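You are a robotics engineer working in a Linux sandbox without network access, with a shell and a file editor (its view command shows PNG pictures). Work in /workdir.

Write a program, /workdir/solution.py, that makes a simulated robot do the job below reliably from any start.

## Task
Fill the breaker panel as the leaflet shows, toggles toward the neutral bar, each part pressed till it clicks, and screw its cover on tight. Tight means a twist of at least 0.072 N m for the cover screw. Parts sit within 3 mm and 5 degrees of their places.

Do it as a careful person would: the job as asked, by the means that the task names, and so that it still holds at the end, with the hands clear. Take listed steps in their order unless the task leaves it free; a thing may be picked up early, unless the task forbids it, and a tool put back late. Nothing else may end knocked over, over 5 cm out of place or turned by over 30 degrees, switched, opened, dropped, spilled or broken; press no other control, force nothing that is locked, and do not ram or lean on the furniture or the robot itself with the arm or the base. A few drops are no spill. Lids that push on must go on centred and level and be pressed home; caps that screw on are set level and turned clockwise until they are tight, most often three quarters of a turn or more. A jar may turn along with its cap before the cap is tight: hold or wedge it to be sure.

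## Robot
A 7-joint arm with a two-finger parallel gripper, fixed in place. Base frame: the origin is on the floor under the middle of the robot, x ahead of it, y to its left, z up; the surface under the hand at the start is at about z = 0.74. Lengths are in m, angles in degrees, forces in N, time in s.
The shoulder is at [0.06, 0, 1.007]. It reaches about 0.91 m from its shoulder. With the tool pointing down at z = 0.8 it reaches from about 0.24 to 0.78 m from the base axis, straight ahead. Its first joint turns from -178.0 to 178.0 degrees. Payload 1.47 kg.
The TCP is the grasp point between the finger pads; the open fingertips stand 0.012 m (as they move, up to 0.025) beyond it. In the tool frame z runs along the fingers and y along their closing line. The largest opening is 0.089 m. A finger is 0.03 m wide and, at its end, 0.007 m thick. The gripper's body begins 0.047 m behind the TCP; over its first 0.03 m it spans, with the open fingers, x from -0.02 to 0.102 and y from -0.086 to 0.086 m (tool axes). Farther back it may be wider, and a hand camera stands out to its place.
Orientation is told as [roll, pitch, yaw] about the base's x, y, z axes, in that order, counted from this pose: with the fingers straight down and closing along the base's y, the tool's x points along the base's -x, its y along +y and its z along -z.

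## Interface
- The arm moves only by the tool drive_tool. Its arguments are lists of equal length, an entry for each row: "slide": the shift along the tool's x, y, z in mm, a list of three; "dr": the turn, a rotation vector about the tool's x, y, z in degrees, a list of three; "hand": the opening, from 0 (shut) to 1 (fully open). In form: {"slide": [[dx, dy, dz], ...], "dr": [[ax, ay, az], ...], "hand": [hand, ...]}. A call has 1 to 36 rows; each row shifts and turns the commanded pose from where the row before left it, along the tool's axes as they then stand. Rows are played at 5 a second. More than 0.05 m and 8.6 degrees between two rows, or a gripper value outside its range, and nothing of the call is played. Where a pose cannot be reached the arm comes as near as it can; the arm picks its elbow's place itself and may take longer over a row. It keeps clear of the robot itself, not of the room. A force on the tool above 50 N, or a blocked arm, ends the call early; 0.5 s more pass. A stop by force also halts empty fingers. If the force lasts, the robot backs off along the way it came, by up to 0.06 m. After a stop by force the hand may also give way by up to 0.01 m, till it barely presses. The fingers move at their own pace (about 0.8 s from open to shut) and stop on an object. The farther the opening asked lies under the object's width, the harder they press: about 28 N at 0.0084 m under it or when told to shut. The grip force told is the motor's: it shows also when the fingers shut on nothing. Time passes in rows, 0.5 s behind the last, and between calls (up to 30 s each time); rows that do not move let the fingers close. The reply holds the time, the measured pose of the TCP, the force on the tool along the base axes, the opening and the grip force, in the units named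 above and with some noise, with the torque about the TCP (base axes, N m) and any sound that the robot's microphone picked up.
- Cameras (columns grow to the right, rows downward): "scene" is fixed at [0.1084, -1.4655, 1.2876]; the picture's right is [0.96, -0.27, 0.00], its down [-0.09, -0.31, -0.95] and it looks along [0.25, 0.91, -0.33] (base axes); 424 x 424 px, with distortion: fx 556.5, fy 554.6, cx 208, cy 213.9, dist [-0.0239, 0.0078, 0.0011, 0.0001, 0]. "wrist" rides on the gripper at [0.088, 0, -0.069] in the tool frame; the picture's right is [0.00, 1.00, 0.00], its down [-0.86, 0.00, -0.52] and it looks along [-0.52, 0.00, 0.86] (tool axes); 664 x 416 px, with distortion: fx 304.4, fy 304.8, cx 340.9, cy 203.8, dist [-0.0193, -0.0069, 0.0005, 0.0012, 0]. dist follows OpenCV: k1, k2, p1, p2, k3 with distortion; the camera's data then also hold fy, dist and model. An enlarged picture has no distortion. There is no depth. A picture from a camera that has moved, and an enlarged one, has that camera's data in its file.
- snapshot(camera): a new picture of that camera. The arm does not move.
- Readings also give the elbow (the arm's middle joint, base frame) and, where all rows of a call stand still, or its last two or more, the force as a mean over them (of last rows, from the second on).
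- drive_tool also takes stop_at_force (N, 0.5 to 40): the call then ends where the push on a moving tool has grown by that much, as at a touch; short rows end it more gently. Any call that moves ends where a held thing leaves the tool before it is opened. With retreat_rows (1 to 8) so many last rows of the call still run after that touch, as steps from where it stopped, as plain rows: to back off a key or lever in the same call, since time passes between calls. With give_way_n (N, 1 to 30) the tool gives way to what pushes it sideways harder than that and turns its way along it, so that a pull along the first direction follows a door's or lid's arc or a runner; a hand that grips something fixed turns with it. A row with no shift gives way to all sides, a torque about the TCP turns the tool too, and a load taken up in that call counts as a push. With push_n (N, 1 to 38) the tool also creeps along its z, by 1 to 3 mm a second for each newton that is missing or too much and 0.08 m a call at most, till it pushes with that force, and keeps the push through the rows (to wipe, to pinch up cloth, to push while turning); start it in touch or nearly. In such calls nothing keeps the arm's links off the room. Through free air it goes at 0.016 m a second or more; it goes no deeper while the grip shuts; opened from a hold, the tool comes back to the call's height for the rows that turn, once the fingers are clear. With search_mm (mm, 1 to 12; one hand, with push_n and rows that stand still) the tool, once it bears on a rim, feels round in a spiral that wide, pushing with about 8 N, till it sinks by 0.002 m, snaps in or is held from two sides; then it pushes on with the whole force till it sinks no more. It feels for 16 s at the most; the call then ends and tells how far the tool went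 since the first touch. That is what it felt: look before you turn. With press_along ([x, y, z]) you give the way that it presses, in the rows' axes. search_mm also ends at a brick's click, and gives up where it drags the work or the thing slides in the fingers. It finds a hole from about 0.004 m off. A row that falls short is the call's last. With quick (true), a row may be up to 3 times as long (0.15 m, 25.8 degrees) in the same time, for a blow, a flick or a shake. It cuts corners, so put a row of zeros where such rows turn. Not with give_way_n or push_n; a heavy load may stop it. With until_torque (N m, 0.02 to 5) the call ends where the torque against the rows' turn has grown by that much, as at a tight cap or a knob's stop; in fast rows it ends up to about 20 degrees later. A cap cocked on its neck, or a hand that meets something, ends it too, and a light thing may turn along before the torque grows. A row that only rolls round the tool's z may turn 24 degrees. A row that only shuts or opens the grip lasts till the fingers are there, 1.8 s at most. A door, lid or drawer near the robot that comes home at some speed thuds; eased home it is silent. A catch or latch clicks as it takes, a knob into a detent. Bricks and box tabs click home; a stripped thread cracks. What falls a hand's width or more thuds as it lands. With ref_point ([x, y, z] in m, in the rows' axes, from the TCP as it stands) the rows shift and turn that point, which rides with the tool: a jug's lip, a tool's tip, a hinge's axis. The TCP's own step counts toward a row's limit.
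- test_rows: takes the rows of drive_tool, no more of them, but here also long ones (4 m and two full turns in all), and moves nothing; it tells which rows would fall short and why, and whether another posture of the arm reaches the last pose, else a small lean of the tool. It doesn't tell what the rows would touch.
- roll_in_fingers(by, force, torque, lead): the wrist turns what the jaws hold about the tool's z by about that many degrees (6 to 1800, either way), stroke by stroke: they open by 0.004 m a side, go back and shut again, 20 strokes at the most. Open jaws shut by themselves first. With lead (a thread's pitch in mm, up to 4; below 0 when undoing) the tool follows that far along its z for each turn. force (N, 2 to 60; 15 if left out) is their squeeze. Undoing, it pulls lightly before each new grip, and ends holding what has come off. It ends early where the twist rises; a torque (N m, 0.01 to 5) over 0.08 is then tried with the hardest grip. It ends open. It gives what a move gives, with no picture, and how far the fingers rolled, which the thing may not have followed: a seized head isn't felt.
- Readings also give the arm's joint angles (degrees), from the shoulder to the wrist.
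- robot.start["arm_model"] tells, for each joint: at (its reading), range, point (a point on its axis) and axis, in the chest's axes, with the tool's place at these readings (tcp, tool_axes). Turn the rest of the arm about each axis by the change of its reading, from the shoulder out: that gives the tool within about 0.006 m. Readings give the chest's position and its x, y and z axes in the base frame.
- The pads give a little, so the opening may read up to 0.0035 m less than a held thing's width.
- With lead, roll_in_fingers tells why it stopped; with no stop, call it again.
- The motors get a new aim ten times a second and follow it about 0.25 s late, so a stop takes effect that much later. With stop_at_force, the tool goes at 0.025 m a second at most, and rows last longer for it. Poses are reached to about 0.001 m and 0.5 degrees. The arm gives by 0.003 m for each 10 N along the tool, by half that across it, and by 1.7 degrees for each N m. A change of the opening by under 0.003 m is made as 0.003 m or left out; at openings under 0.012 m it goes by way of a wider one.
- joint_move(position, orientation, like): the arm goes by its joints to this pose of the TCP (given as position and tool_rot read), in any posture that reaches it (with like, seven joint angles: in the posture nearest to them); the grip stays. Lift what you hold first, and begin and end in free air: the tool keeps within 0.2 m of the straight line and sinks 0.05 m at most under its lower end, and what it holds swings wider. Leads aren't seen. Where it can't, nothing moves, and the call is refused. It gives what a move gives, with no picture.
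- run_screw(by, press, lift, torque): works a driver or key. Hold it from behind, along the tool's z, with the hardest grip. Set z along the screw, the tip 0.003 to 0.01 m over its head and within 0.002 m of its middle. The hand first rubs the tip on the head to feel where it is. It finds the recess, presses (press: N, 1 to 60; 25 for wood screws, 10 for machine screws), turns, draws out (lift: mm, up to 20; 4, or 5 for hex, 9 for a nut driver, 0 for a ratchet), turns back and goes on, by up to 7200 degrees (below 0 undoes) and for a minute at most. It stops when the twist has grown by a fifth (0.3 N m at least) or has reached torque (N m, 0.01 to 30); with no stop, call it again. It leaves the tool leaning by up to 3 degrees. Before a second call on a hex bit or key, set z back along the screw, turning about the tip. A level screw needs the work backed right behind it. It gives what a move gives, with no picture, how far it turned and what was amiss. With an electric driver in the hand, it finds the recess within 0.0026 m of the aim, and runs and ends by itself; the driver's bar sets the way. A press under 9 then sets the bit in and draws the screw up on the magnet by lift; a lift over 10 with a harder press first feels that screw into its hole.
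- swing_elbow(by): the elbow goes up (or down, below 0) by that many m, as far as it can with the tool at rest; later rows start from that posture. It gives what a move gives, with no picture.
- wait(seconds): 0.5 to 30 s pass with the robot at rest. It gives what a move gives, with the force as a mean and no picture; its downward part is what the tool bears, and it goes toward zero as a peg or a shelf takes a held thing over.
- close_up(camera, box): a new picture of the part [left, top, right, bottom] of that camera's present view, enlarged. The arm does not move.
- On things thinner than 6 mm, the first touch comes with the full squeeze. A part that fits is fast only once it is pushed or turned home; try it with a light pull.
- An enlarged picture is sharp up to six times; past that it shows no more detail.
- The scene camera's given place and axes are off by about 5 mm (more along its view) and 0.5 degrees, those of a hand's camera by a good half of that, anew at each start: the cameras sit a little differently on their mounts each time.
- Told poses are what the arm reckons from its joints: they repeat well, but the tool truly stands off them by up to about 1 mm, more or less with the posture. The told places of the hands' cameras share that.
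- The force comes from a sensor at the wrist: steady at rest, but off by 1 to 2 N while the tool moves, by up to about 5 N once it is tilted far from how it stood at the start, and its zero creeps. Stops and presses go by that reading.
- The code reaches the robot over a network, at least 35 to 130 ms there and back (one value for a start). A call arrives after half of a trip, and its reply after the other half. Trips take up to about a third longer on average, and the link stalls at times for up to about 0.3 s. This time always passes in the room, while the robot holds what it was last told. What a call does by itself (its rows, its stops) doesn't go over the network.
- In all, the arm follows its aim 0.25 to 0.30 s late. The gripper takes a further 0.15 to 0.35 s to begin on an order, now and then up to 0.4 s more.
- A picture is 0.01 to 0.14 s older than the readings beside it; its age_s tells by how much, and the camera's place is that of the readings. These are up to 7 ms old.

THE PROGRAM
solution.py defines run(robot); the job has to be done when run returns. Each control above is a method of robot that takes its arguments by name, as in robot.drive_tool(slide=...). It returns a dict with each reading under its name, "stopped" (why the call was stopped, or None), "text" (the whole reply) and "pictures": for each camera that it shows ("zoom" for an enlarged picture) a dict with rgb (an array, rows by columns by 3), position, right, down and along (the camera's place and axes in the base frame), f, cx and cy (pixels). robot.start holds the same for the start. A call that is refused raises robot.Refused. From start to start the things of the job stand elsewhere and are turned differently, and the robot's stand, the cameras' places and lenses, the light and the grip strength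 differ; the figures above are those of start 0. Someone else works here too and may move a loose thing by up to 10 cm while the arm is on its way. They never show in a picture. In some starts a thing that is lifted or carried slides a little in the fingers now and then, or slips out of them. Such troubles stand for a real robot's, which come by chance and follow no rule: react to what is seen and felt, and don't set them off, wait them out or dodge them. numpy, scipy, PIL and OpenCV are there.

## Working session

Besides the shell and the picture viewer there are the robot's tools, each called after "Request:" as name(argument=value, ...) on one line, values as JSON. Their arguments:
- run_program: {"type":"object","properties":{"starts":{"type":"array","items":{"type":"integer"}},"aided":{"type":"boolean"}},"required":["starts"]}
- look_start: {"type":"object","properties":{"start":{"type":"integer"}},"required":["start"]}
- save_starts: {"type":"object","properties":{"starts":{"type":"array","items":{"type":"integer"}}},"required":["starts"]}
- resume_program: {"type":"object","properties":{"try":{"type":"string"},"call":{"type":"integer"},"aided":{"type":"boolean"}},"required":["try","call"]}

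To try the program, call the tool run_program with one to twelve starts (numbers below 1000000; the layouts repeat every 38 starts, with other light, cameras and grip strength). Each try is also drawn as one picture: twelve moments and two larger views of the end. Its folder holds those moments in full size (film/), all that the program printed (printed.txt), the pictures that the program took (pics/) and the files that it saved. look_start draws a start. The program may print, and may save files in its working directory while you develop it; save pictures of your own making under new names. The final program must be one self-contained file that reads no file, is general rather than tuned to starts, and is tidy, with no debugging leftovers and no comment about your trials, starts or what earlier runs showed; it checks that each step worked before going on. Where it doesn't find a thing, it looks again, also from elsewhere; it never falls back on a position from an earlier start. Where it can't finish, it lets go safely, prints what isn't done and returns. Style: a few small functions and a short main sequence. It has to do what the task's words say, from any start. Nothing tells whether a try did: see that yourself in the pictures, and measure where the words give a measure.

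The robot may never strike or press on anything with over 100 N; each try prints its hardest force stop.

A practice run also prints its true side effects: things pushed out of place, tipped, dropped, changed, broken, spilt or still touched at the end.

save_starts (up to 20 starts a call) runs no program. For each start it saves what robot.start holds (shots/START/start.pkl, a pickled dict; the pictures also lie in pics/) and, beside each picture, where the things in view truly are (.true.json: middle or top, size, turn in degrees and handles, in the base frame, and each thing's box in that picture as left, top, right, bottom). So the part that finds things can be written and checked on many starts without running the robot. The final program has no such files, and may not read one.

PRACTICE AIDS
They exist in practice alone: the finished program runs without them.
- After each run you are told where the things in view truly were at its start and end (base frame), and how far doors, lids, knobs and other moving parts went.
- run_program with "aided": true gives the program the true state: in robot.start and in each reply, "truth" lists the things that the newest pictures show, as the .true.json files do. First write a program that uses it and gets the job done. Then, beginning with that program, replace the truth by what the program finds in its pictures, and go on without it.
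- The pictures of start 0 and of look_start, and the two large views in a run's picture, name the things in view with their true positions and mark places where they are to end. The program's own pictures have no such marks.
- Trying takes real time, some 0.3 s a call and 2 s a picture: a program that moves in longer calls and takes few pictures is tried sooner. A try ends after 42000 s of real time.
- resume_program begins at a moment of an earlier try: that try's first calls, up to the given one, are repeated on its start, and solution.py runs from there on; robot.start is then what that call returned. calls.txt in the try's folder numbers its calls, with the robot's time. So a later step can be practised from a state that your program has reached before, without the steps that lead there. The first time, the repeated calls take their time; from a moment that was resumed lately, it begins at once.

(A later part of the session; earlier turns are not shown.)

```bash
cd /workdir && wc -l src/*.py dev/*.py && cat src/a_geom.py src/b_shapes.py
```

```text
    99 src/a_geom.py
   202 src/b_shapes.py
   437 src/c_vision.py
   195 src/d_arm.py
   112 src/e_bench.py
   253 src/f_handling.py
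    82 src/g_job.py
    97 dev/arm1.py
    39 dev/base0.py
    65 dev/debug.py
    13 dev/exp0.py
    16 dev/exp1.py
    32 dev/kin0.py
    51 dev/lib.py
    13 dev/look0.py
    16 dev/m1.py
     8 dev/m2.py
    57 dev/m3.py
    55 dev/meas1.py
    33 dev/meas2.py
    14 dev/mont.py
     5 dev/show.py
    12 dev/survey.py
    20 dev/t_box.py
    23 dev/t_dims.py
    13 dev/t_hand.py
    19 dev/t_panel.py
    26 dev/t_plan.py
    15 dev/t_scr.py
    29 dev/t_screw.py
    27 dev/t_spot.py
    17 dev/t_way.py
    14 dev/util.py
    14 dev/x.py
  2123 total
"""Fills a breaker panel as its leaflet shows and screws the cover on.

Lengths are in millimetres, angles in degrees; a pose is a 4x4 matrix in the base frame.
"""
import collections
import contextlib
import functools
import itertools

import cv2
import numpy as np
from scipy import ndimage
from scipy.optimize import least_squares
from scipy.spatial import ConvexHull
from scipy.spatial.transform import Rotation

TABLE = 740.0
UP = np.array([0.0, 0.0, 1.0])


class Trouble(Exception):
    """A step did not work."""


# ---------------------------------------------------------------- geometry

def unit(v):
    return np.asarray(v, float) / np.linalg.norm(v)


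def cross(a, b):
    return a[..., [1, 2, 0]] * b[..., [2, 0, 1]] - a[..., [2, 0, 1]] * b[..., [1, 2, 0]]


def shift(x=0.0, y=0.0, z=0.0):
    T = np.eye(4)
    T[:3, 3] = x, y, z
    return T


def turn(x=0.0, y=0.0, z=0.0):
    """The pose turned by a rotation vector."""
    T = np.eye(4)
    T[:3, :3] = cv2.Rodrigues(np.radians([float(x), float(y), float(z)]))[0]
    return T


def motion(six):
    return shift(*six[:3]) @ turn(*six[3:])


def frame(origin, y, z):
    """The pose at origin with its z axis along z and its y axis nearest to y."""
    T = shift(*origin)
    T[:3, 2] = unit(z)
    T[:3, 0] = unit(np.cross(y, z))
    T[:3, 1] = np.cross(T[:3, 2], T[:3, 0])
    return T


def inv(T):
    return np.linalg.inv(T)


def at(T, points):
    return np.asarray(points, float) @ T[:3, :3].T + T[:3, 3]


def rotvec(T):
    return np.degrees(Rotation.from_matrix(T[:3, :3]).as_rotvec())


def heading(v):
    return np.degrees(np.arctan2(v[1], v[0]))


def gap(A, B):
    """Distance and angle between two poses."""
    return np.linalg.norm(A[:3, 3] - B[:3, 3]), np.linalg.norm(rotvec(inv(A) @ B))


def spun(pose, angle):
    """The pose turned about the upright through its origin."""
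    return shift(*pose[:3, 3]) @ turn(z=angle) @ shift(*-pose[:3, 3]) @ pose


def between(A, B, step=40.0, spin=0.0):
    """Poses on the straight way from A (left out) to B; spin is the part of the turn that is about the upright."""
    rest, way = rotvec(inv(A) @ spun(B, -spin)), B[:3, 3] - A[:3, 3]
    n = max(1, int(np.ceil(max(np.linalg.norm(way) / step, np.hypot(np.linalg.norm(rest), spin) / 7.8))))
    return [spun(shift(*way * k / n) @ A @ turn(*rest * k / n), spin * k / n) for k in range(1, n + 1)]


DOWN = turn(y=180)


def tip_reach(width):
    """How far the fingertips stand beyond the TCP at an opening."""
    return np.sqrt(55.0 ** 2 - (width / 2 - 9.0) ** 2) - 30.0


# ---------------------------------------------------------------- shapes

def pieces(lines, length):
    """Cuts lines into pieces; gives their middles, half lengths as vectors and line numbers."""
    way = lines[:, 1] - lines[:, 0]
    count = np.ceil(np.linalg.norm(way, axis=1) / length).astype(int)
    line = np.repeat(np.arange(len(lines)), count)
    part = (np.concatenate([np.arange(n) for n in count]) + 0.5) / count[line]
    return lines[line, 0] + way[line] * part[:, None], way[line] / count[line, None] / 2, line


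class Solid:
    """A convex body with its face planes and its edges."""

    def __init__(self, corners, dark=False):
        self.corners, self.dark = np.array(corners, float), dark
        hull = ConvexHull(self.corners)
        self.planes = np.unique(hull.equations.round(5), axis=0)
        ends, normals = [], []
        for i, neighbours in enumerate(hull.neighbors):
            for k, j in enumerate(neighbours):
                if j > i and hull.equations[i, :3] @ hull.equations[j, :3] < 0.9999:
                    ends.append(self.corners[np.delete(hull.simplices[i], k)])
                    normals.append(hull.equations[[i, j], :3])
        self.ends, self.normals = np.array(ends), np.array(normals)
        self.points = np.vstack([self.corners, pieces(self.ends, 6)[0]])


class Shape:
    """Solids, and the lines to look for if these are not the solids' own edges."""

    def __init__(self, solids, lines=None):
        self.solids, self.lines = solids, None if lines is None else np.array(lines, float)
        self.corners = np.vstack([s.corners for s in solids])
        self.middle = (self.corners.min(0) + self.corners.max(0)) / 2
        self.radius = np.linalg.norm(self.corners - self.middle, axis=1).max()
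        self.planes = np.vstack([s.planes for s in solids])
        self.firsts = np.cumsum([0] + [len(s.planes) for s in solids[:-1]])
        self.ends = np.vstack([s.ends for s in solids])
        self.normals = np.vstack([s.normals for s in solids])
        self.points = np.vstack([s.points for s in solids])

    def distance(self, points):
        """How far each point lies outside, at least."""
        heights = points @ self.planes[:, :3].T + self.planes[:, 3]
        return np.maximum.reduceat(heights, self.firsts, axis=1).min(1)

    def hides(self, points, eye):
        """Which points the eye cannot see because of this shape."""
        height = points @ self.planes[:, :3].T + self.planes[:, 3] + 0.25
        rise = (eye - points) @ self.planes[:, :3].T + 1e-9
        enter = np.maximum.reduceat(np.where(rise < 0, -height / rise, 0), self.firsts, axis=1)
        leave = np.minimum.reduceat(np.where(rise > 0, -height / rise, 1), self.firsts, axis=1)
        return (np.maximum(enter, 0) < np.minimum(leave, 1)).any(1)

    def outline(self, eye):
        """The lines that show from the eye: creases and contours."""
        if self.lines is not None:
            return self.lines
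        facing = np.einsum("efk,ek->ef", self.normals, eye - self.ends[:, 0]) > 0
        crease = (self.normals[:, 0] * self.normals[:, 1]).sum(1) < 0.9
        return self.ends[(facing[:, 0] != facing[:, 1]) | (facing[:, 0] & crease)]


def cuboid(x, y, z, dark=False):
    """Each extent is a pair of limits, or one number for as much to either side."""
    return Solid(list(itertools.product(*[(-e, e) if np.isscalar(e) else e for e in (x, y, z)])), dark)


def ring(radius, z, x=0.0, y=0.0, n=16):
    angles = np.arange(n) * 2 * np.pi / n
    return np.c_[x + radius * np.cos(angles), y + radius * np.sin(angles), np.full(n, z)]


def lathe(*profile, n=16):
    return Solid(np.vstack([ring(radius, z, n=n) for radius, z in profile]))


def loop(corners):
    return list(zip(corners, np.roll(corners, 1, axis=0)))


def rectangle(x, y, z):
    return np.array([[x[0], y[0], z], [x[1], y[0], z], [x[1], y[1], z], [x[0], y[1], z]], float)


# The panel's frame lies on the table under the middle socket: x away from the neutral bar, y along the row.
LEAFLET_ORDER = ("blue", "red", "green", "white", "red", "blue", "red")
SLOTS = 25.4 * np.arange(3, -4, -1)
FLOOR, SOCKET, RIM, LID, POST, TROUGH = 4.0, 6.5, 52.0, 55.0, 109.0, -78.0
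CONTACTS = [rectangle((-15, 15), (y - 6, y + 6), SOCKET) for y in SLOTS]
PANEL = Shape(
    [cuboid((-120, -117), 125, (0, RIM)), cuboid((67, 70), 125, (0, RIM)),
     cuboid((-120, 70), (122, 125), (0, RIM)), cuboid((-120, 70), (-125, -122), (0, RIM)),
     cuboid(11, (98, 122), (0, RIM)), cuboid(11, (-122, -98), (0, RIM)),
     cuboid((-120, 70), 125, (0, FLOOR)), cuboid(34, 90, (0, SOCKET - 0.1)),
     cuboid((30.5, 33.5), 90, (0, 11.5)), cuboid((-33.5, -30.5), 90, (0, 11.5)),
     *[cuboid(33, (y - 2, y + 2), (0, 11.5)) for y in 25.4 * np.arange(-3.5, 4)],
     cuboid((TROUGH - 9.5, TROUGH + 9.5), 53.5, (0, 22.5)),
     cuboid((-36, -14), (125, 146), (0, 12)), cuboid((-36, -14), (-146, -125), (0, 12))],
    [line for corners in CONTACTS + [rectangle((-11, 11), (y - 11, y + 11), RIM) for y in (POST, -POST)]
     for line in loop(corners)])

# The cover's frame is the panel's when it is on, lifted to the rim.
LABELS = [rectangle((27.5, 44), (y - 10.7, y + 10.7), 3.1) for y in SLOTS]
HANDLE = -37.0
COVER = Shape(
    [cuboid((-120, -20), 125, (0, 3)), cuboid((20, 70), 125, (0, 3)),
     cuboid(20, (89.7, 125), (0, 3)), cuboid(20, (-125, -89.7), (0, 3)),
     cuboid((HANDLE - 6, HANDLE + 6), 24, (3, 21), dark=True)],
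    [line for corners in LABELS + [rectangle((-119.7, 70), (-124.8, 124.8), 3),
                                   rectangle((-20, 20), (-89.7, 89.7), 3)]
     for line in loop(corners)])

# A breaker stands on its frame's origin as in the panel, its toggle toward -x.
BLANK = Shape([cuboid(29.5, 9.3, (0, 6.3), dark=True), cuboid(35.6, 11.9, (6.3, 30), dark=True),
               cuboid(35.6, 11.9, (30, 44.9)),
               Solid(np.vstack([rectangle((-x, x), (-y, y), z)
                                for x, y, z in ((19, 12.25, 44.9), (19, 12.25, 59.5), (17.5, 10.75, 61))]))])
BREAKER = Shape(BLANK.solids + [Solid([[x + lean, y, z] for x in (-8.3, -2.3) for y in (-5.6, 5.6)
                                       for lean, z in ((0, 61), (-4.1, 70.8))], dark=True)])
ROW = Shape([Solid(at(shift(0, y, SOCKET), solid.corners)) for colour, y in zip(LEAFLET_ORDER, SLOTS)
             for solid in (BLANK if colour == "white" else BREAKER).solids[1:]])
BAR = Shape([cuboid(6, 50, 8)] + [Solid(np.vstack([ring(2.7, z, y=y, n=8) for z in (8, 11)]))
                                  for y in 12.0 * np.arange(-3.5, 4)])
# A screw's frame lies in the middle of its head, the shank along -z.
SCREW = Shape([lathe((4.5, -2), (4.5, 0.8), (3.5, 2)), lathe((1.6, -16), (2.4, -15.2), (2.4, -2))])
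LEAFLET = Shape([Solid([[x, y, z] for y in (-210, 210) for x, z in ((0, 0), (153, 265), (158, 265), (193, 0))])],
                loop(np.array([[0, -210, 1], [0, 210, 1], [153, 210, 265], [153, -210, 265]])))

Kind = collections.namedtuple("Kind", "shape colour rests")
UPRIGHT, ON_SIDE, LYING = [np.eye(4)], [turn(x=90), turn(x=-90)], turn(y=80)
KINDS = {"leaflet": Kind(LEAFLET, "white", UPRIGHT), "cover": Kind(COVER, "white", UPRIGHT),
         **{colour: Kind(BREAKER, colour, UPRIGHT + ON_SIDE) for colour in ("red", "blue", "green")},
         "white": Kind(BLANK, "white", UPRIGHT + ON_SIDE[:1]),
         "bar": Kind(BAR, "white", UPRIGHT + [turn(y=90)]),
         "screw": Kind(SCREW, "white", [LYING])}
WRIST = Shape([lathe((30, -55), (55, -25), (55, 25), (30, 55), n=6)])


@functools.lru_cache(maxsize=None)
def hand_shape(opening):
    """The gripper with its camera and the last link, in the tool frame."""
    half, tip = opening / 2, tip_reach(opening)
    solids = [Solid([[x * s, y, z] for s in (1, -1) for y in (53, -53) for x, z in ((24, -43), (38, -150))]),
              cuboid((-58, -30), 20, (-122, -78)), lathe((45, -150), (45, -295), n=8),
              Solid([[x, y, z] for y in (14, -14) for x, z in ((74, -78), (95, -58), (108, -85), (35, -128))])]
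    for s in (1, -1):
        link = ((half, tip - 50), (half + 17, tip - 38), (56 + 0.74 * half, -32 - 0.66 * half), (50, -92))
        solids += [cuboid(16, sorted((s * half, s * (half + 7))), (tip - 10, tip)),
                   cuboid(16, sorted((s * half, s * (half + 14))), (tip - 50, tip - 10)),
                   Solid([[x, s * y, z] for x in (8, -8) for y, z in link])]
    return Shape(solids)


class Thing:
    def __init__(self, kind, shape, pose):
        self.kind, self.shape, self.pose = kind, shape, pose

    @property
    def middle(self):
        return at(self.pose, self.shape.middle)

    @property
    def lowest(self):
        return at(self.pose, self.shape.corners)[:, 2].min()

    def moved(self, by):
        return Thing(self.kind, self.shape, by @ self.pose)

    def nudged(self, six, axes=np.eye(4)):
        """The thing shifted along the axes and turned about them at its middle."""
        pivot = shift(*self.middle - axes[:3, 3]) @ axes
        return self.moved(pivot @ motion(six) @ inv(pivot))

    def turned(self, angle):
        return self.nudged((0, 0, 0, 0, 0, angle))


def resting(kind, rest, place):
    """A thing that lies turned by rest, its middle over the place."""
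    shape = KINDS[kind].shape
    lowest = np.r_[at(rest, shape.middle)[:2], at(rest, shape.corners)[:, 2].min()]
    return Thing(kind, shape, shift(*place - lowest) @ rest)


def hand_at(pose, opening):
    return Thing("hand", hand_shape(round(opening)), pose)


def clearance(mover, obstacles, enough=30.0, table=True):
    """The least gap between a thing and the table or the obstacles, if it is less than enough."""
    points = at(mover.pose, mover.shape.points)
    least = min(enough, points[:, 2].min() - TABLE) if table else enough
    for other in obstacles:
        near = np.linalg.norm(points - other.middle, axis=1) < other.shape.radius + enough
        if near.any():
            least = min(least, other.shape.distance(at(inv(other.pose), points[near])).min(),
                        mover.shape.distance(at(inv(mover.pose) @ other.pose, other.shape.corners)).min())
    return least
```

```bash
cd /workdir && cat src/c_vision.py
```

```text
# ---------------------------------------------------------------- pictures

def ramp(values, none, full):
    return np.clip((values - none) / (full - none), 0, 1)


def blurred(image, spread):
    return cv2.GaussianBlur(image, (0, 0), spread)


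def without_lines(image, length):
    """What stands out over the rows and columns of an image that run on for that length."""
    opened = [cv2.morphologyEx(image, cv2.MORPH_OPEN, np.ones(size, np.uint8)) for size in ((1, length), (length, 1))]
    return image - np.maximum(*opened)


def told_pose(picture):
    return frame(np.multiply(picture["position"], 1000), picture["down"], picture["along"])


class View:
    """A picture of the wrist camera; fix corrects the camera's told place."""

    def __init__(self, picture, fix, hand):
        self.told, self.fix, self.hand = told_pose(picture), fix, hand
        self.f, self.centre = picture["f"], np.array([picture["cx"], picture["cy"]])
        self.rgb = np.ascontiguousarray(picture["rgb"], np.float32)
        self.smooth = blurred(self.rgb, 0.9)
        self.light = blurred((self.rgb / 255) ** 2, 0.9)
        self.size = np.array(self.rgb.shape[1::-1])

    @property
    def pose(self):
        return self.told @ self.fix

    @property
    def eye(self):
        return self.pose[:3, 3]

    def pixels(self, points):
        p = at(inv(self.pose), points)
        return p[..., :2] / np.maximum(p[..., 2:], 1) * self.f + self.centre

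    def ground(self, pixels, z):
        """Where the rays through the pixels meet the level z."""
        flat = (np.asarray(pixels, float) - self.centre) / self.f
        rays = np.concatenate([flat, np.ones_like(flat[..., :1])], -1) @ self.pose[:3, :3].T
        return self.eye + rays * (z - self.eye[2]) / np.minimum(rays[..., 2:], -1e-3)

    def scale(self, points):
        """Pixels to a millimetre there."""
        return self.f / at(inv(self.pose), points)[..., 2]

    def cover(self, things, margin=0, above=0):
        """Mask of the pixels that the things take up, without their parts that end under a level."""
        mask = np.zeros(self.rgb.shape[:2], np.uint8)
        for thing in things:
            for solid in thing.shape.solids:
                points = at(thing.pose, solid.points)
                points = points[at(inv(self.pose), points)[:, 2] > 12]
                if len(points) and points[:, 2].max() > above:
                    hull = cv2.convexHull(self.pixels(points).round().astype(np.int32))
                    cv2.fillConvexPoly(mask, hull, 1)
                    if margin:
                        width = 2 * margin * self.scale(points.mean(0))
                        cv2.polylines(mask, [hull], True, 1, int(np.clip(width, 1, 200)))
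        return mask > 0

    def free(self):
        """Mask of the pixels that the fingers leave free."""
        return ~self.cover([self.hand], 1.5)

    def tones(self):
        """For each colour a picture of how surely a pixel has it, judged against the table's wood."""
        red, green, blue = np.log(self.smooth + 12).transpose(2, 0, 1)
        wood = (np.abs(red - green - 0.2) < 0.12) & (np.abs(green - blue - 0.35) < 0.16)
        wood_red, wood_yellow = (np.median(c[wood]) if wood.mean() > 0.1 else usual
                                 for c, usual in ((red - green, 0.18), (green - blue, 0.3)))
        redder, yellower = red - green - wood_red, green - blue - wood_yellow
        light = green - np.percentile(green[self.free], 85)
        tones = {"red": ramp(redder, 0.15, 0.3) * ramp(yellower - 0.4 * redder, -0.05, -0.15),
                 "blue": ramp(yellower, -0.45, -0.6),
                 "green": ramp(redder, -0.35, -0.5) * ramp(yellower, -0.3, -0.15)}
        plain = np.clip(1 - sum(tones.values()), 0, 1)
        grey = ramp(yellower, -0.1, -0.17) * plain
        tones["dark"] = np.maximum(grey * ramp(light, -0.4, -0.6), plain * ramp(light, -1.1, -1.4))
        tones["white"] = grey * ramp(light, -0.7, -0.45)
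        tones["wood"] = np.clip(1 - sum(tones.values()), 0, 1)
        return {name: tone * self.free for name, tone in tones.items()}

    def sample(self, image, pixels):
        grid = np.asarray(pixels, np.float32)
        flat = grid.reshape(len(grid), -1, 2)
        values = cv2.remap(np.asarray(image, np.float32), flat, None, cv2.INTER_LINEAR)
        return values.reshape(grid.shape[:-1] + np.shape(image)[2:])

    def sees(self, points, things=()):
        if not len(points):
            return np.zeros(0, bool)
        seen = self.sample(self.free, self.pixels(points)) > 0.99
        for thing in things:
            back = inv(thing.pose)
            seen &= ~thing.shape.hides(at(back, points).reshape(-1, 3), at(back, self.eye)).reshape(seen.shape)
        return seen


def edge_pieces(view, thing, others):
    """The visible pieces of a thing's outline, in its own frame."""
    lines = thing.shape.outline(at(inv(thing.pose), view.eye))
    middles, halves, _ = pieces(lines, 7)
    seen = view.sees(at(thing.pose, middles), [thing, *others])
    return middles[seen], halves[seen]


def edges_near(view, middles, halves, span):
    """The edge within span of each piece: its pixel, the direction across it, and its strength up to 1."""
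    pixels = view.pixels(middles)
    along = view.pixels(middles + halves) - pixels
    across = along[:, ::-1] * [1, -1] / (np.linalg.norm(along, axis=1, keepdims=True) + 1e-9)
    scale = view.scale(middles.mean(0))
    stride = max(0.5, scale / 8)
    count = int(np.ceil(span * scale / stride))
    offsets = np.arange(-count - 3, count + 4) * stride
    grid = (pixels[:, None, None] + along[:, None, None] * np.linspace(-0.8, 0.8, 7)[:, None]
            + across[:, None, None] * offsets[:, None, None])
    colours = view.sample(view.light, grid).mean(2)
    step = np.linalg.norm(colours[:, 4:] - colours[:, :-4], axis=2)
    low, peak, high = step[:, :-2], step[:, 1:-1], step[:, 2:]
    contrast = (peak >= np.maximum(low, high)) * peak / (colours[:, 3:-3].mean(2) + 0.02)
    places = offsets[3:-3] + stride * np.clip((high - low) / (4 * peak - 2 * low - 2 * high + 1e-9), -0.5, 0.5)
    best = np.arange(len(pixels)), (np.sqrt(contrast) * np.exp(-0.5 * (places / offsets[-2]) ** 2)).argmax(1)
    return pixels + across * places[best][:, None], across, ramp(contrast[best], 0, 0.45)


def edge_quality(views, thing, others=(), span=0.8):
    """The share of a thing's visible outline that the pictures bear out."""
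    shares = []
    for view in views:
        middles, halves = edge_pieces(view, thing, others)
        if len(middles) >= 6:
            shares += list(edges_near(view, at(thing.pose, middles), halves @ thing.pose[:3, :3].T, span)[2])
    return np.mean(shares) if shares else 0.0


def fit(thing, views, slack, others=(), spans=(4, 2, 1), axes=np.eye(4)):
    """Moves a thing till its outline lies on the pictures' edges, and tells how well it does.

    slack tells how far it may shift along and turn about the axes.
    """
    slack, first = np.array(slack, float), thing.moved(np.eye(4))
    loose, x = np.nonzero(slack)[0], np.zeros(6)

    def apply(values):
        x[loose] = values
        thing.pose = first.nudged(x, axes).pose

    def misfit(values):
        apply(values)
        parts = [((view.pixels(at(thing.pose, middles)) - found) * across).sum(1) * weight
                 for view, middles, found, across, weight in matches]
        return np.concatenate(parts + [values / slack[loose]])

    for span in spans:
        matches = []
        for view in views:
            middles, halves = edge_pieces(view, thing, others)
            if len(middles) >= 6:
                found, across, strength = edges_near(view, at(thing.pose, middles), halves @ thing.pose[:3, :3].T, span)
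                matches.append((view, middles, found, across, strength / view.scale(thing.middle) / (0.3 * span)))
        apply(least_squares(misfit, x[loose], loss="cauchy", x_scale=slack[loose], max_nfev=15).x)
    return edge_quality(views, thing, others)


def refit(thing, views, slack, others=(), axes=np.eye(4)):
    """Like fit, from several first guesses; the farther it moves the thing, the better that has to fit."""
    best, most = thing, -1.0
    for steps in itertools.product(*[(0, -1, 1) if extent > 2 else (0,) for extent in slack]):
        guess = thing.nudged(np.multiply(steps, slack), axes)
        fit(guess, views, slack, others, (2, 1, 0.6), axes)
        score = edge_quality(views, guess, others, 0.5) - 0.006 * np.hypot(*gap(guess.pose, thing.pose))
        if score > most:
            best, most = guess, score
    thing.pose = best.pose
    return edge_quality(views, thing, others)


ON_TABLE = (10, 10, 0, 0, 0, 10)


def likeness_at(view, thing, maps, zoom, reach):
    """Slides a drawing of the thing over the maps; gives the best likeness and the shift in pixels."""
    eye = at(inv(thing.pose), view.eye)
    pad = int(np.clip(1.5 * thing.shape.radius * view.scale(thing.middle) * zoom, 8, 80)) + 4
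    corner = (view.pixels(thing.middle) * zoom).round().astype(int) - pad
    drawing = np.zeros((2 * pad + 1, 2 * pad + 1, 2), np.float32)
    for solid in sorted(thing.shape.solids, key=lambda s: -np.linalg.norm(s.corners.mean(0) - eye)):
        outline = (view.pixels(at(thing.pose, solid.corners)) * zoom - corner) * 16
        cv2.fillConvexPoly(drawing, cv2.convexHull(outline.astype(np.int32)), (not solid.dark, solid.dark), shift=4)
    halo = cv2.dilate(drawing.max(2), np.ones((7, 7)))[..., None]
    side = 2 * (pad + reach) + 1
    window = cv2.warpAffine(maps, np.c_[np.eye(2), reach - corner], (side, side))
    scores = (cv2.matchTemplate(window, drawing, cv2.TM_CCORR)
              - cv2.matchTemplate(np.maximum(window, 0), halo - drawing, cv2.TM_CCORR) * 0.6)
    _, best, _, where = cv2.minMaxLoc(scores / (drawing.sum() + 1))
    return best, (np.array(where) - reach) / zoom


def match(view, guess, mask, reach, headings):
    """Turns a guess by each of the headings and slides it; gives the thing that fits best, and its likeness."""
    zoom = min(1.0, 28 / guess.shape.radius / view.scale(guess.middle))
    maps = (1.4 * np.dstack([view.tones[KINDS[guess.kind].colour], view.tones["dark"]]) - 0.4) * mask[..., None]
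    maps = cv2.warpAffine(blurred(maps, 0.4 / zoom), np.eye(2, 3) * zoom,
                          (view.size * zoom).astype(int))
    guesses = [guess.turned(angle) for angle in headings]
    for keep, step in ((4, 4), (2, 2), (1, 0)):
        found = []
        for thing in guesses:
            likeness, offset = likeness_at(view, thing, maps, zoom, int(reach * view.scale(guess.middle) * zoom) + 2)
            middle = view.ground(view.pixels(thing.middle) + offset, thing.middle[2])
            found.append((thing.moved(shift(*middle - thing.middle)), likeness))
        found, reach = sorted(found, key=lambda pair: -pair[1])[:keep], reach / 3
        guesses = [thing.turned(side * step) for thing, _ in found for side in (-1, 0, 1)]
    return found[0]


def blobs(view, mask, least):
    """Patches of the mask of at least so many square millimetres: their areas and places on the table."""
    _, _, stats, middles = cv2.connectedComponentsWithStats(mask.astype(np.uint8))
    for area, middle in zip(stats[1:, cv2.CC_STAT_AREA], middles[1:]):
        place = view.ground(middle, TABLE + 12)
        if area >= least * view.scale(place) ** 2:
            yield area / view.scale(place) ** 2, place - 12 * UP


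def spot(views, kind, others, table, near=None):
    """The best thing of a kind that the views show on the table among the others, or None."""
    shape, colour, rests = KINDS[kind]
    masks = [view.free & view.cover([table]) & ~view.cover(others, 2) for view in views]
    seeds = [(area, place, view, mask) for view, mask in zip(views, masks)
             for area, place in blobs(view, (view.tones[colour] > 0.5) & mask, shape.radius ** 2 / 10)]
    seeds.sort(key=lambda seed: -seed[0] if near is None else np.linalg.norm(seed[1] - near) - seed[0] / 30)
    best, most = None, 1.6
    for _, place, view, mask in seeds[:6]:
        for rest in rests:
            thing, likeness = match(view, resting(kind, rest, place), mask, 0.7 * shape.radius, range(0, 360, 12))
            if likeness > 0.2:
                quality = fit(thing, views, ON_TABLE, others, spans=(5, 3, 1.5))
                if likeness + 2 * quality > most:
                    best, most = thing, likeness + 2 * quality
        if most > 2.2:
            break
    return best


def ripple(view, bar):
    """How plainly the view shows the row of studs where the bar has it."""
    ys = np.arange(-48, 48, 0.5)
    points = at(bar.pose, [[[x, y, z] for y in ys] for x in (-2, 0, 2) for z in (9, 10.5)])
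    greys = view.sample(np.log(view.smooth + 30), view.pixels(points))
    waves = [np.abs(np.exp(2j * np.pi * ys / pitch) @ greys) / len(ys) for pitch in (12, 6)]
    return np.linalg.norm(waves, axis=(0, 2)).mean()


def rolled_by_studs(view, bar, others):
    """Of the ways that a bar can lie along its line, the one that the view bears out."""
    line = frame([0, 0, 0], bar.pose[:3, 1], UP)
    options = [resting("bar", line @ turn(y=roll), [*bar.middle[:2], TABLE]) for roll in (0, 90, -90, 180)]
    for option in options:
        fit(option, [view], (4, 4, 0, 0, 0, 2), others)
    return options[np.argmax([ripple(view, option) for option in options[:3]] + [0.06])]


def leaflet_in(view, panel):
    """The leaflet that stands behind the panel."""
    guess = Thing("leaflet", LEAFLET, panel.pose @ shift(180, 20))
    leaflet, _ = match(view, guess, view.free & ~view.cover([panel]), 90, range(-12, 13, 4))
    return leaflet if fit(leaflet, [view], ON_TABLE, [panel], spans=(12, 6, 3, 1.5)) > 0.6 else None


def table_in(views, panel):
    """The part of the table top that was seen, as the room over it."""
    chart = Chart(panel.pose, (-450, 400), (-750, 750), 4.0)
    wood = chart.draw(views, lambda view: view.tones["wood"])[0] > 0.5
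    corners = chart.points[ndimage.binary_opening(wood, np.ones((16, 16)))]
    corners = corners[ConvexHull(corners[:, :2]).vertices]
    return Thing("table", Shape([Solid(np.vstack([corners, corners + 30 * UP]))]), np.eye(4))


def inset(table, points):
    """How far each point lies inside the table's edge."""
    sides = table.shape.planes[np.abs(table.shape.planes[:, 2]) < 0.5]
    return -(points @ sides[:, :3].T + sides[:, 3]).max(1)


def clutter_in(views, panel, known, table):
    """Whatever else lies on the table, as rows of blocks that are about as high as they are wide."""
    def busy(view):
        grey = np.log(view.smooth[..., 1] + 40)
        return (np.abs(grey - blurred(grey, 2)) > 0.028) & ~view.cover(known, 8)

    chart = Chart(shift(z=8) @ panel.pose, (-450, 400), (-750, 750), 1.5)
    mask = chart.draw(views, busy)[0] > 0.5
    mask[mask] = inset(table, chart.points[mask]) > 10
    patches, count = ndimage.label(ndimage.binary_closing(mask, np.ones((7, 7))))
    for number in range(1, count + 1):
        points = chart.points[patches == number]
        along = np.linalg.svd(points - points.mean(0), full_matrices=False)[2][0]
        pose = frame([*points.mean(0)[:2], TABLE], along, UP)
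        x, y, _ = at(inv(pose), points).T
        if np.ptp(y) > 40 and np.ptp(x) > 14:
            slices = [np.abs(y - middle) < 11 for middle in np.arange(y.min() + 10, y.max() + 10, 20)]
            yield Thing("clutter", Shape([cuboid((x[s].min() - 1, x[s].max() + 1), (y[s].min() - 1, y[s].max() + 1),
                                                 (0, np.clip(np.ptp(x[s]), 18, 32))) for s in slices]), pose)


def specks(chart, views, others, margin, above=0):
    """How much each cell of a chart stands out from the lines and areas around it."""
    total, count = np.zeros(chart.points.shape[:2]), np.zeros(chart.points.shape[:2])
    lines = [np.ones(size, np.uint8) for size in ((1, int(10 / chart.cell) * 2 + 1), (int(10 / chart.cell) * 2 + 1, 1))]
    for view in views:
        pixels = view.pixels(chart.points)
        image = view.sample(np.log(view.smooth[..., 2] + 30), pixels)
        opened = np.maximum(*[cv2.morphologyEx(image, cv2.MORPH_OPEN, line) for line in lines])
        closed = np.minimum(*[cv2.morphologyEx(image, cv2.MORPH_CLOSE, line) for line in lines])
        seen = view.sample(view.free & ~view.cover(others, margin, above), pixels) > 0.99
        total, count = total + seen * (closed - opened), count + seen
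    return total / np.maximum(count, 1)


def screws_in(views, panel, known, table):
    """The specks on the table that may be screws, the plainest first."""
    chart = Chart(shift(z=4) @ panel.pose, (-300, 300), (-750, 750), 1.5)
    scores = blurred(specks(chart, views, known, 8), 2)
    peaks = (scores == ndimage.maximum_filter(scores, 11)) & (scores > 0.12)
    places = chart.points[peaks][np.argsort(-scores[peaks])] - 4 * UP
    return [resting("screw", LYING, place)
            for place in places[inset(table, places) > 5][:5]]


def screw_near(views, guess, panel):
    """The screw that lies near a guess, found by its rough look and then by its outline; or None."""
    chart, roughness = Chart(frame(guess.middle, panel.pose[:3, 1], UP), (-27, 27), (-27, 27), 0.33), 0
    for view in views:
        image = view.sample(np.log(view.rgb[..., 2] + 40), view.pixels(chart.points))
        rough = blurred(np.abs(blurred(image, 0.7) - blurred(image, 3)), 1.5)
        roughness += np.sqrt(without_lines(rough, 61))
    patches = [(rectangle((-14, 14), (-9, 9), 0), (0, 0, 0)), (rectangle((4.5, 9), (-4.8, 4.8), 0), (1, 1, 1)),
               (rectangle((-9, 5), (-2.8, 2.8), 0), (1, 1, 1))]
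    pose, likeness = chart.match(np.dstack([roughness] * 3), patches, range(0, 360, 10))
    screw = resting("screw", frame([0, 0, 0], pose[:3, 1], UP) @ LYING, [*pose[:2, 3], guess.lowest])
    return screw if likeness > 0.6 and refit(screw, views, (1, 1, 0, 0, 0, 6), [panel]) > 0.5 else None


class Chart:
    """A level grid of cells for views from above; rows run along its frame's y, columns along x."""

    def __init__(self, pose, x, y, cell):
        self.pose, self.cell = pose @ shift(x[0], y[0]), cell
        xs, ys = np.meshgrid(np.arange(0, x[1] - x[0], cell), np.arange(0, y[1] - y[0], cell))
        self.points = at(self.pose, np.dstack([xs, ys, 0 * xs]))

    def cells(self, points):
        return at(inv(self.pose), points)[..., :2] / self.cell

    def draw(self, views, image_of):
        """Takes each cell from the view that looks most steeply onto it; also tells which were seen."""
        chart, nearest = None, np.full(self.points.shape[:2], np.inf)
        for view in views:
            pixels = view.pixels(self.points)
            values = view.sample(image_of(view), pixels)
            off = np.linalg.norm((self.points - view.eye)[..., :2], axis=2)
            take = (view.sample(view.free, pixels) > 0.99) & (off < nearest)
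            chart = np.zeros_like(values) if chart is None else chart
            chart[take], nearest[take] = values[take], off[take]
        return chart, np.isfinite(nearest)

    def match(self, image, patches, headings):
        """The pose and likeness where a drawing of coloured patches, the first the largest, fits best."""
        middle, best = patches[0][0].mean(0) * [1, 1, 0], (None, -1.0)
        half = np.ceil(np.ptp(patches[0][0], axis=0)[:2] / 2 / self.cell).astype(int)
        drawing = np.zeros((2 * half[1] + 1, 2 * half[0] + 1, 3), np.float32)
        drawing[:] = patches[0][1]
        for corners, colour in patches[1:]:
            outline = ((corners - middle)[:, :2] / self.cell + half) * 16
            cv2.fillConvexPoly(drawing, outline.round().astype(np.int32), colour, shift=4)
        side = int(np.hypot(*image.shape[:2]))
        for angle in headings:
            warp = cv2.getRotationMatrix2D((image.shape[1] / 2, image.shape[0] / 2), float(angle), 1)
            warp[:, 2] += (side - np.array(image.shape[1::-1])) / 2
            turned = cv2.warpAffine(image, warp, (side, side))
            _, likeness, _, corner = cv2.minMaxLoc(cv2.matchTemplate(turned, drawing, cv2.TM_CCOEFF_NORMED))
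            if likeness > best[1]:
                x, y = cv2.invertAffineTransform(warp) @ [*(corner + half), 1] * self.cell
                best = self.pose @ shift(x, y) @ turn(z=angle) @ shift(*-middle), likeness
        return best


def panel_in(view, near=None):
    """The panel's pose by its row of copper contacts, or None."""
    if near is None:
        chart, headings = Chart(shift(z=TABLE + SOCKET), (100, 850), (-600, 700), 3.0), range(0, 180, 4)
    else:
        chart, headings = Chart(near @ shift(z=SOCKET), (-70, 70), (-135, 135), 1.0), range(-6, 7, 2)
    image, _ = chart.draw([view], lambda v: v.smooth)
    warmth = np.clip(image[..., :1] - image[..., 2:], 0, None).repeat(3, axis=2)
    patches = [(rectangle((-33, 33), (-92, 92), 0), (0, 0, 0))] + [(c, (1, 1, 1)) for c in CONTACTS]
    pose, likeness = chart.match(warmth, patches, headings)
    if likeness < 0.55:
        return None
    trough, bare = (view.sample(view.smooth, view.pixels(at(pose, [[x, y, 17] for y in range(-40, 41, 10)]))).mean()
                    for x in (TROUGH, -TROUGH))
    return shift(z=-SOCKET) @ pose @ turn(z=180 if near is None and trough > bare else 0)


def calibrate(panel, views):
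    """Fits the panel's pose and the camera's true place to the views; tells the misfit that is left."""
    marks = np.vstack([rectangle((-30, 30), (-85, 85), SOCKET), [[0, POST, RIM], [0, -POST, RIM]]])
    first, sightings = panel.pose, []
    for view in views:
        seen = Thing("panel", PANEL, panel_in(view, first))
        if seen.pose is not None and fit(seen, [view], (5, 5, 8, 1, 1, 2), spans=(3, 2, 1, 0.6)) > 0.85:
            sightings.append((view, view.pixels(at(seen.pose, marks))))
    if len(sightings) < 4:
        return np.inf

    def misfit(x):
        panel.pose = first @ motion([*x[:3], 0, 0, x[3]])
        views[0].fix[:] = motion(x[4:])
        parts = [(view.pixels(at(panel.pose, marks)) - pixels).ravel() / view.scale(panel.middle)
                 for view, pixels in sightings]
        return np.concatenate(parts + [0.6 * x[2:3], 0.6 * x[4:] / [2, 2, 4, 0.3, 0.3, 0.3]])

    return np.sqrt(np.mean(misfit(least_squares(misfit, np.zeros(10)).x) ** 2))
```

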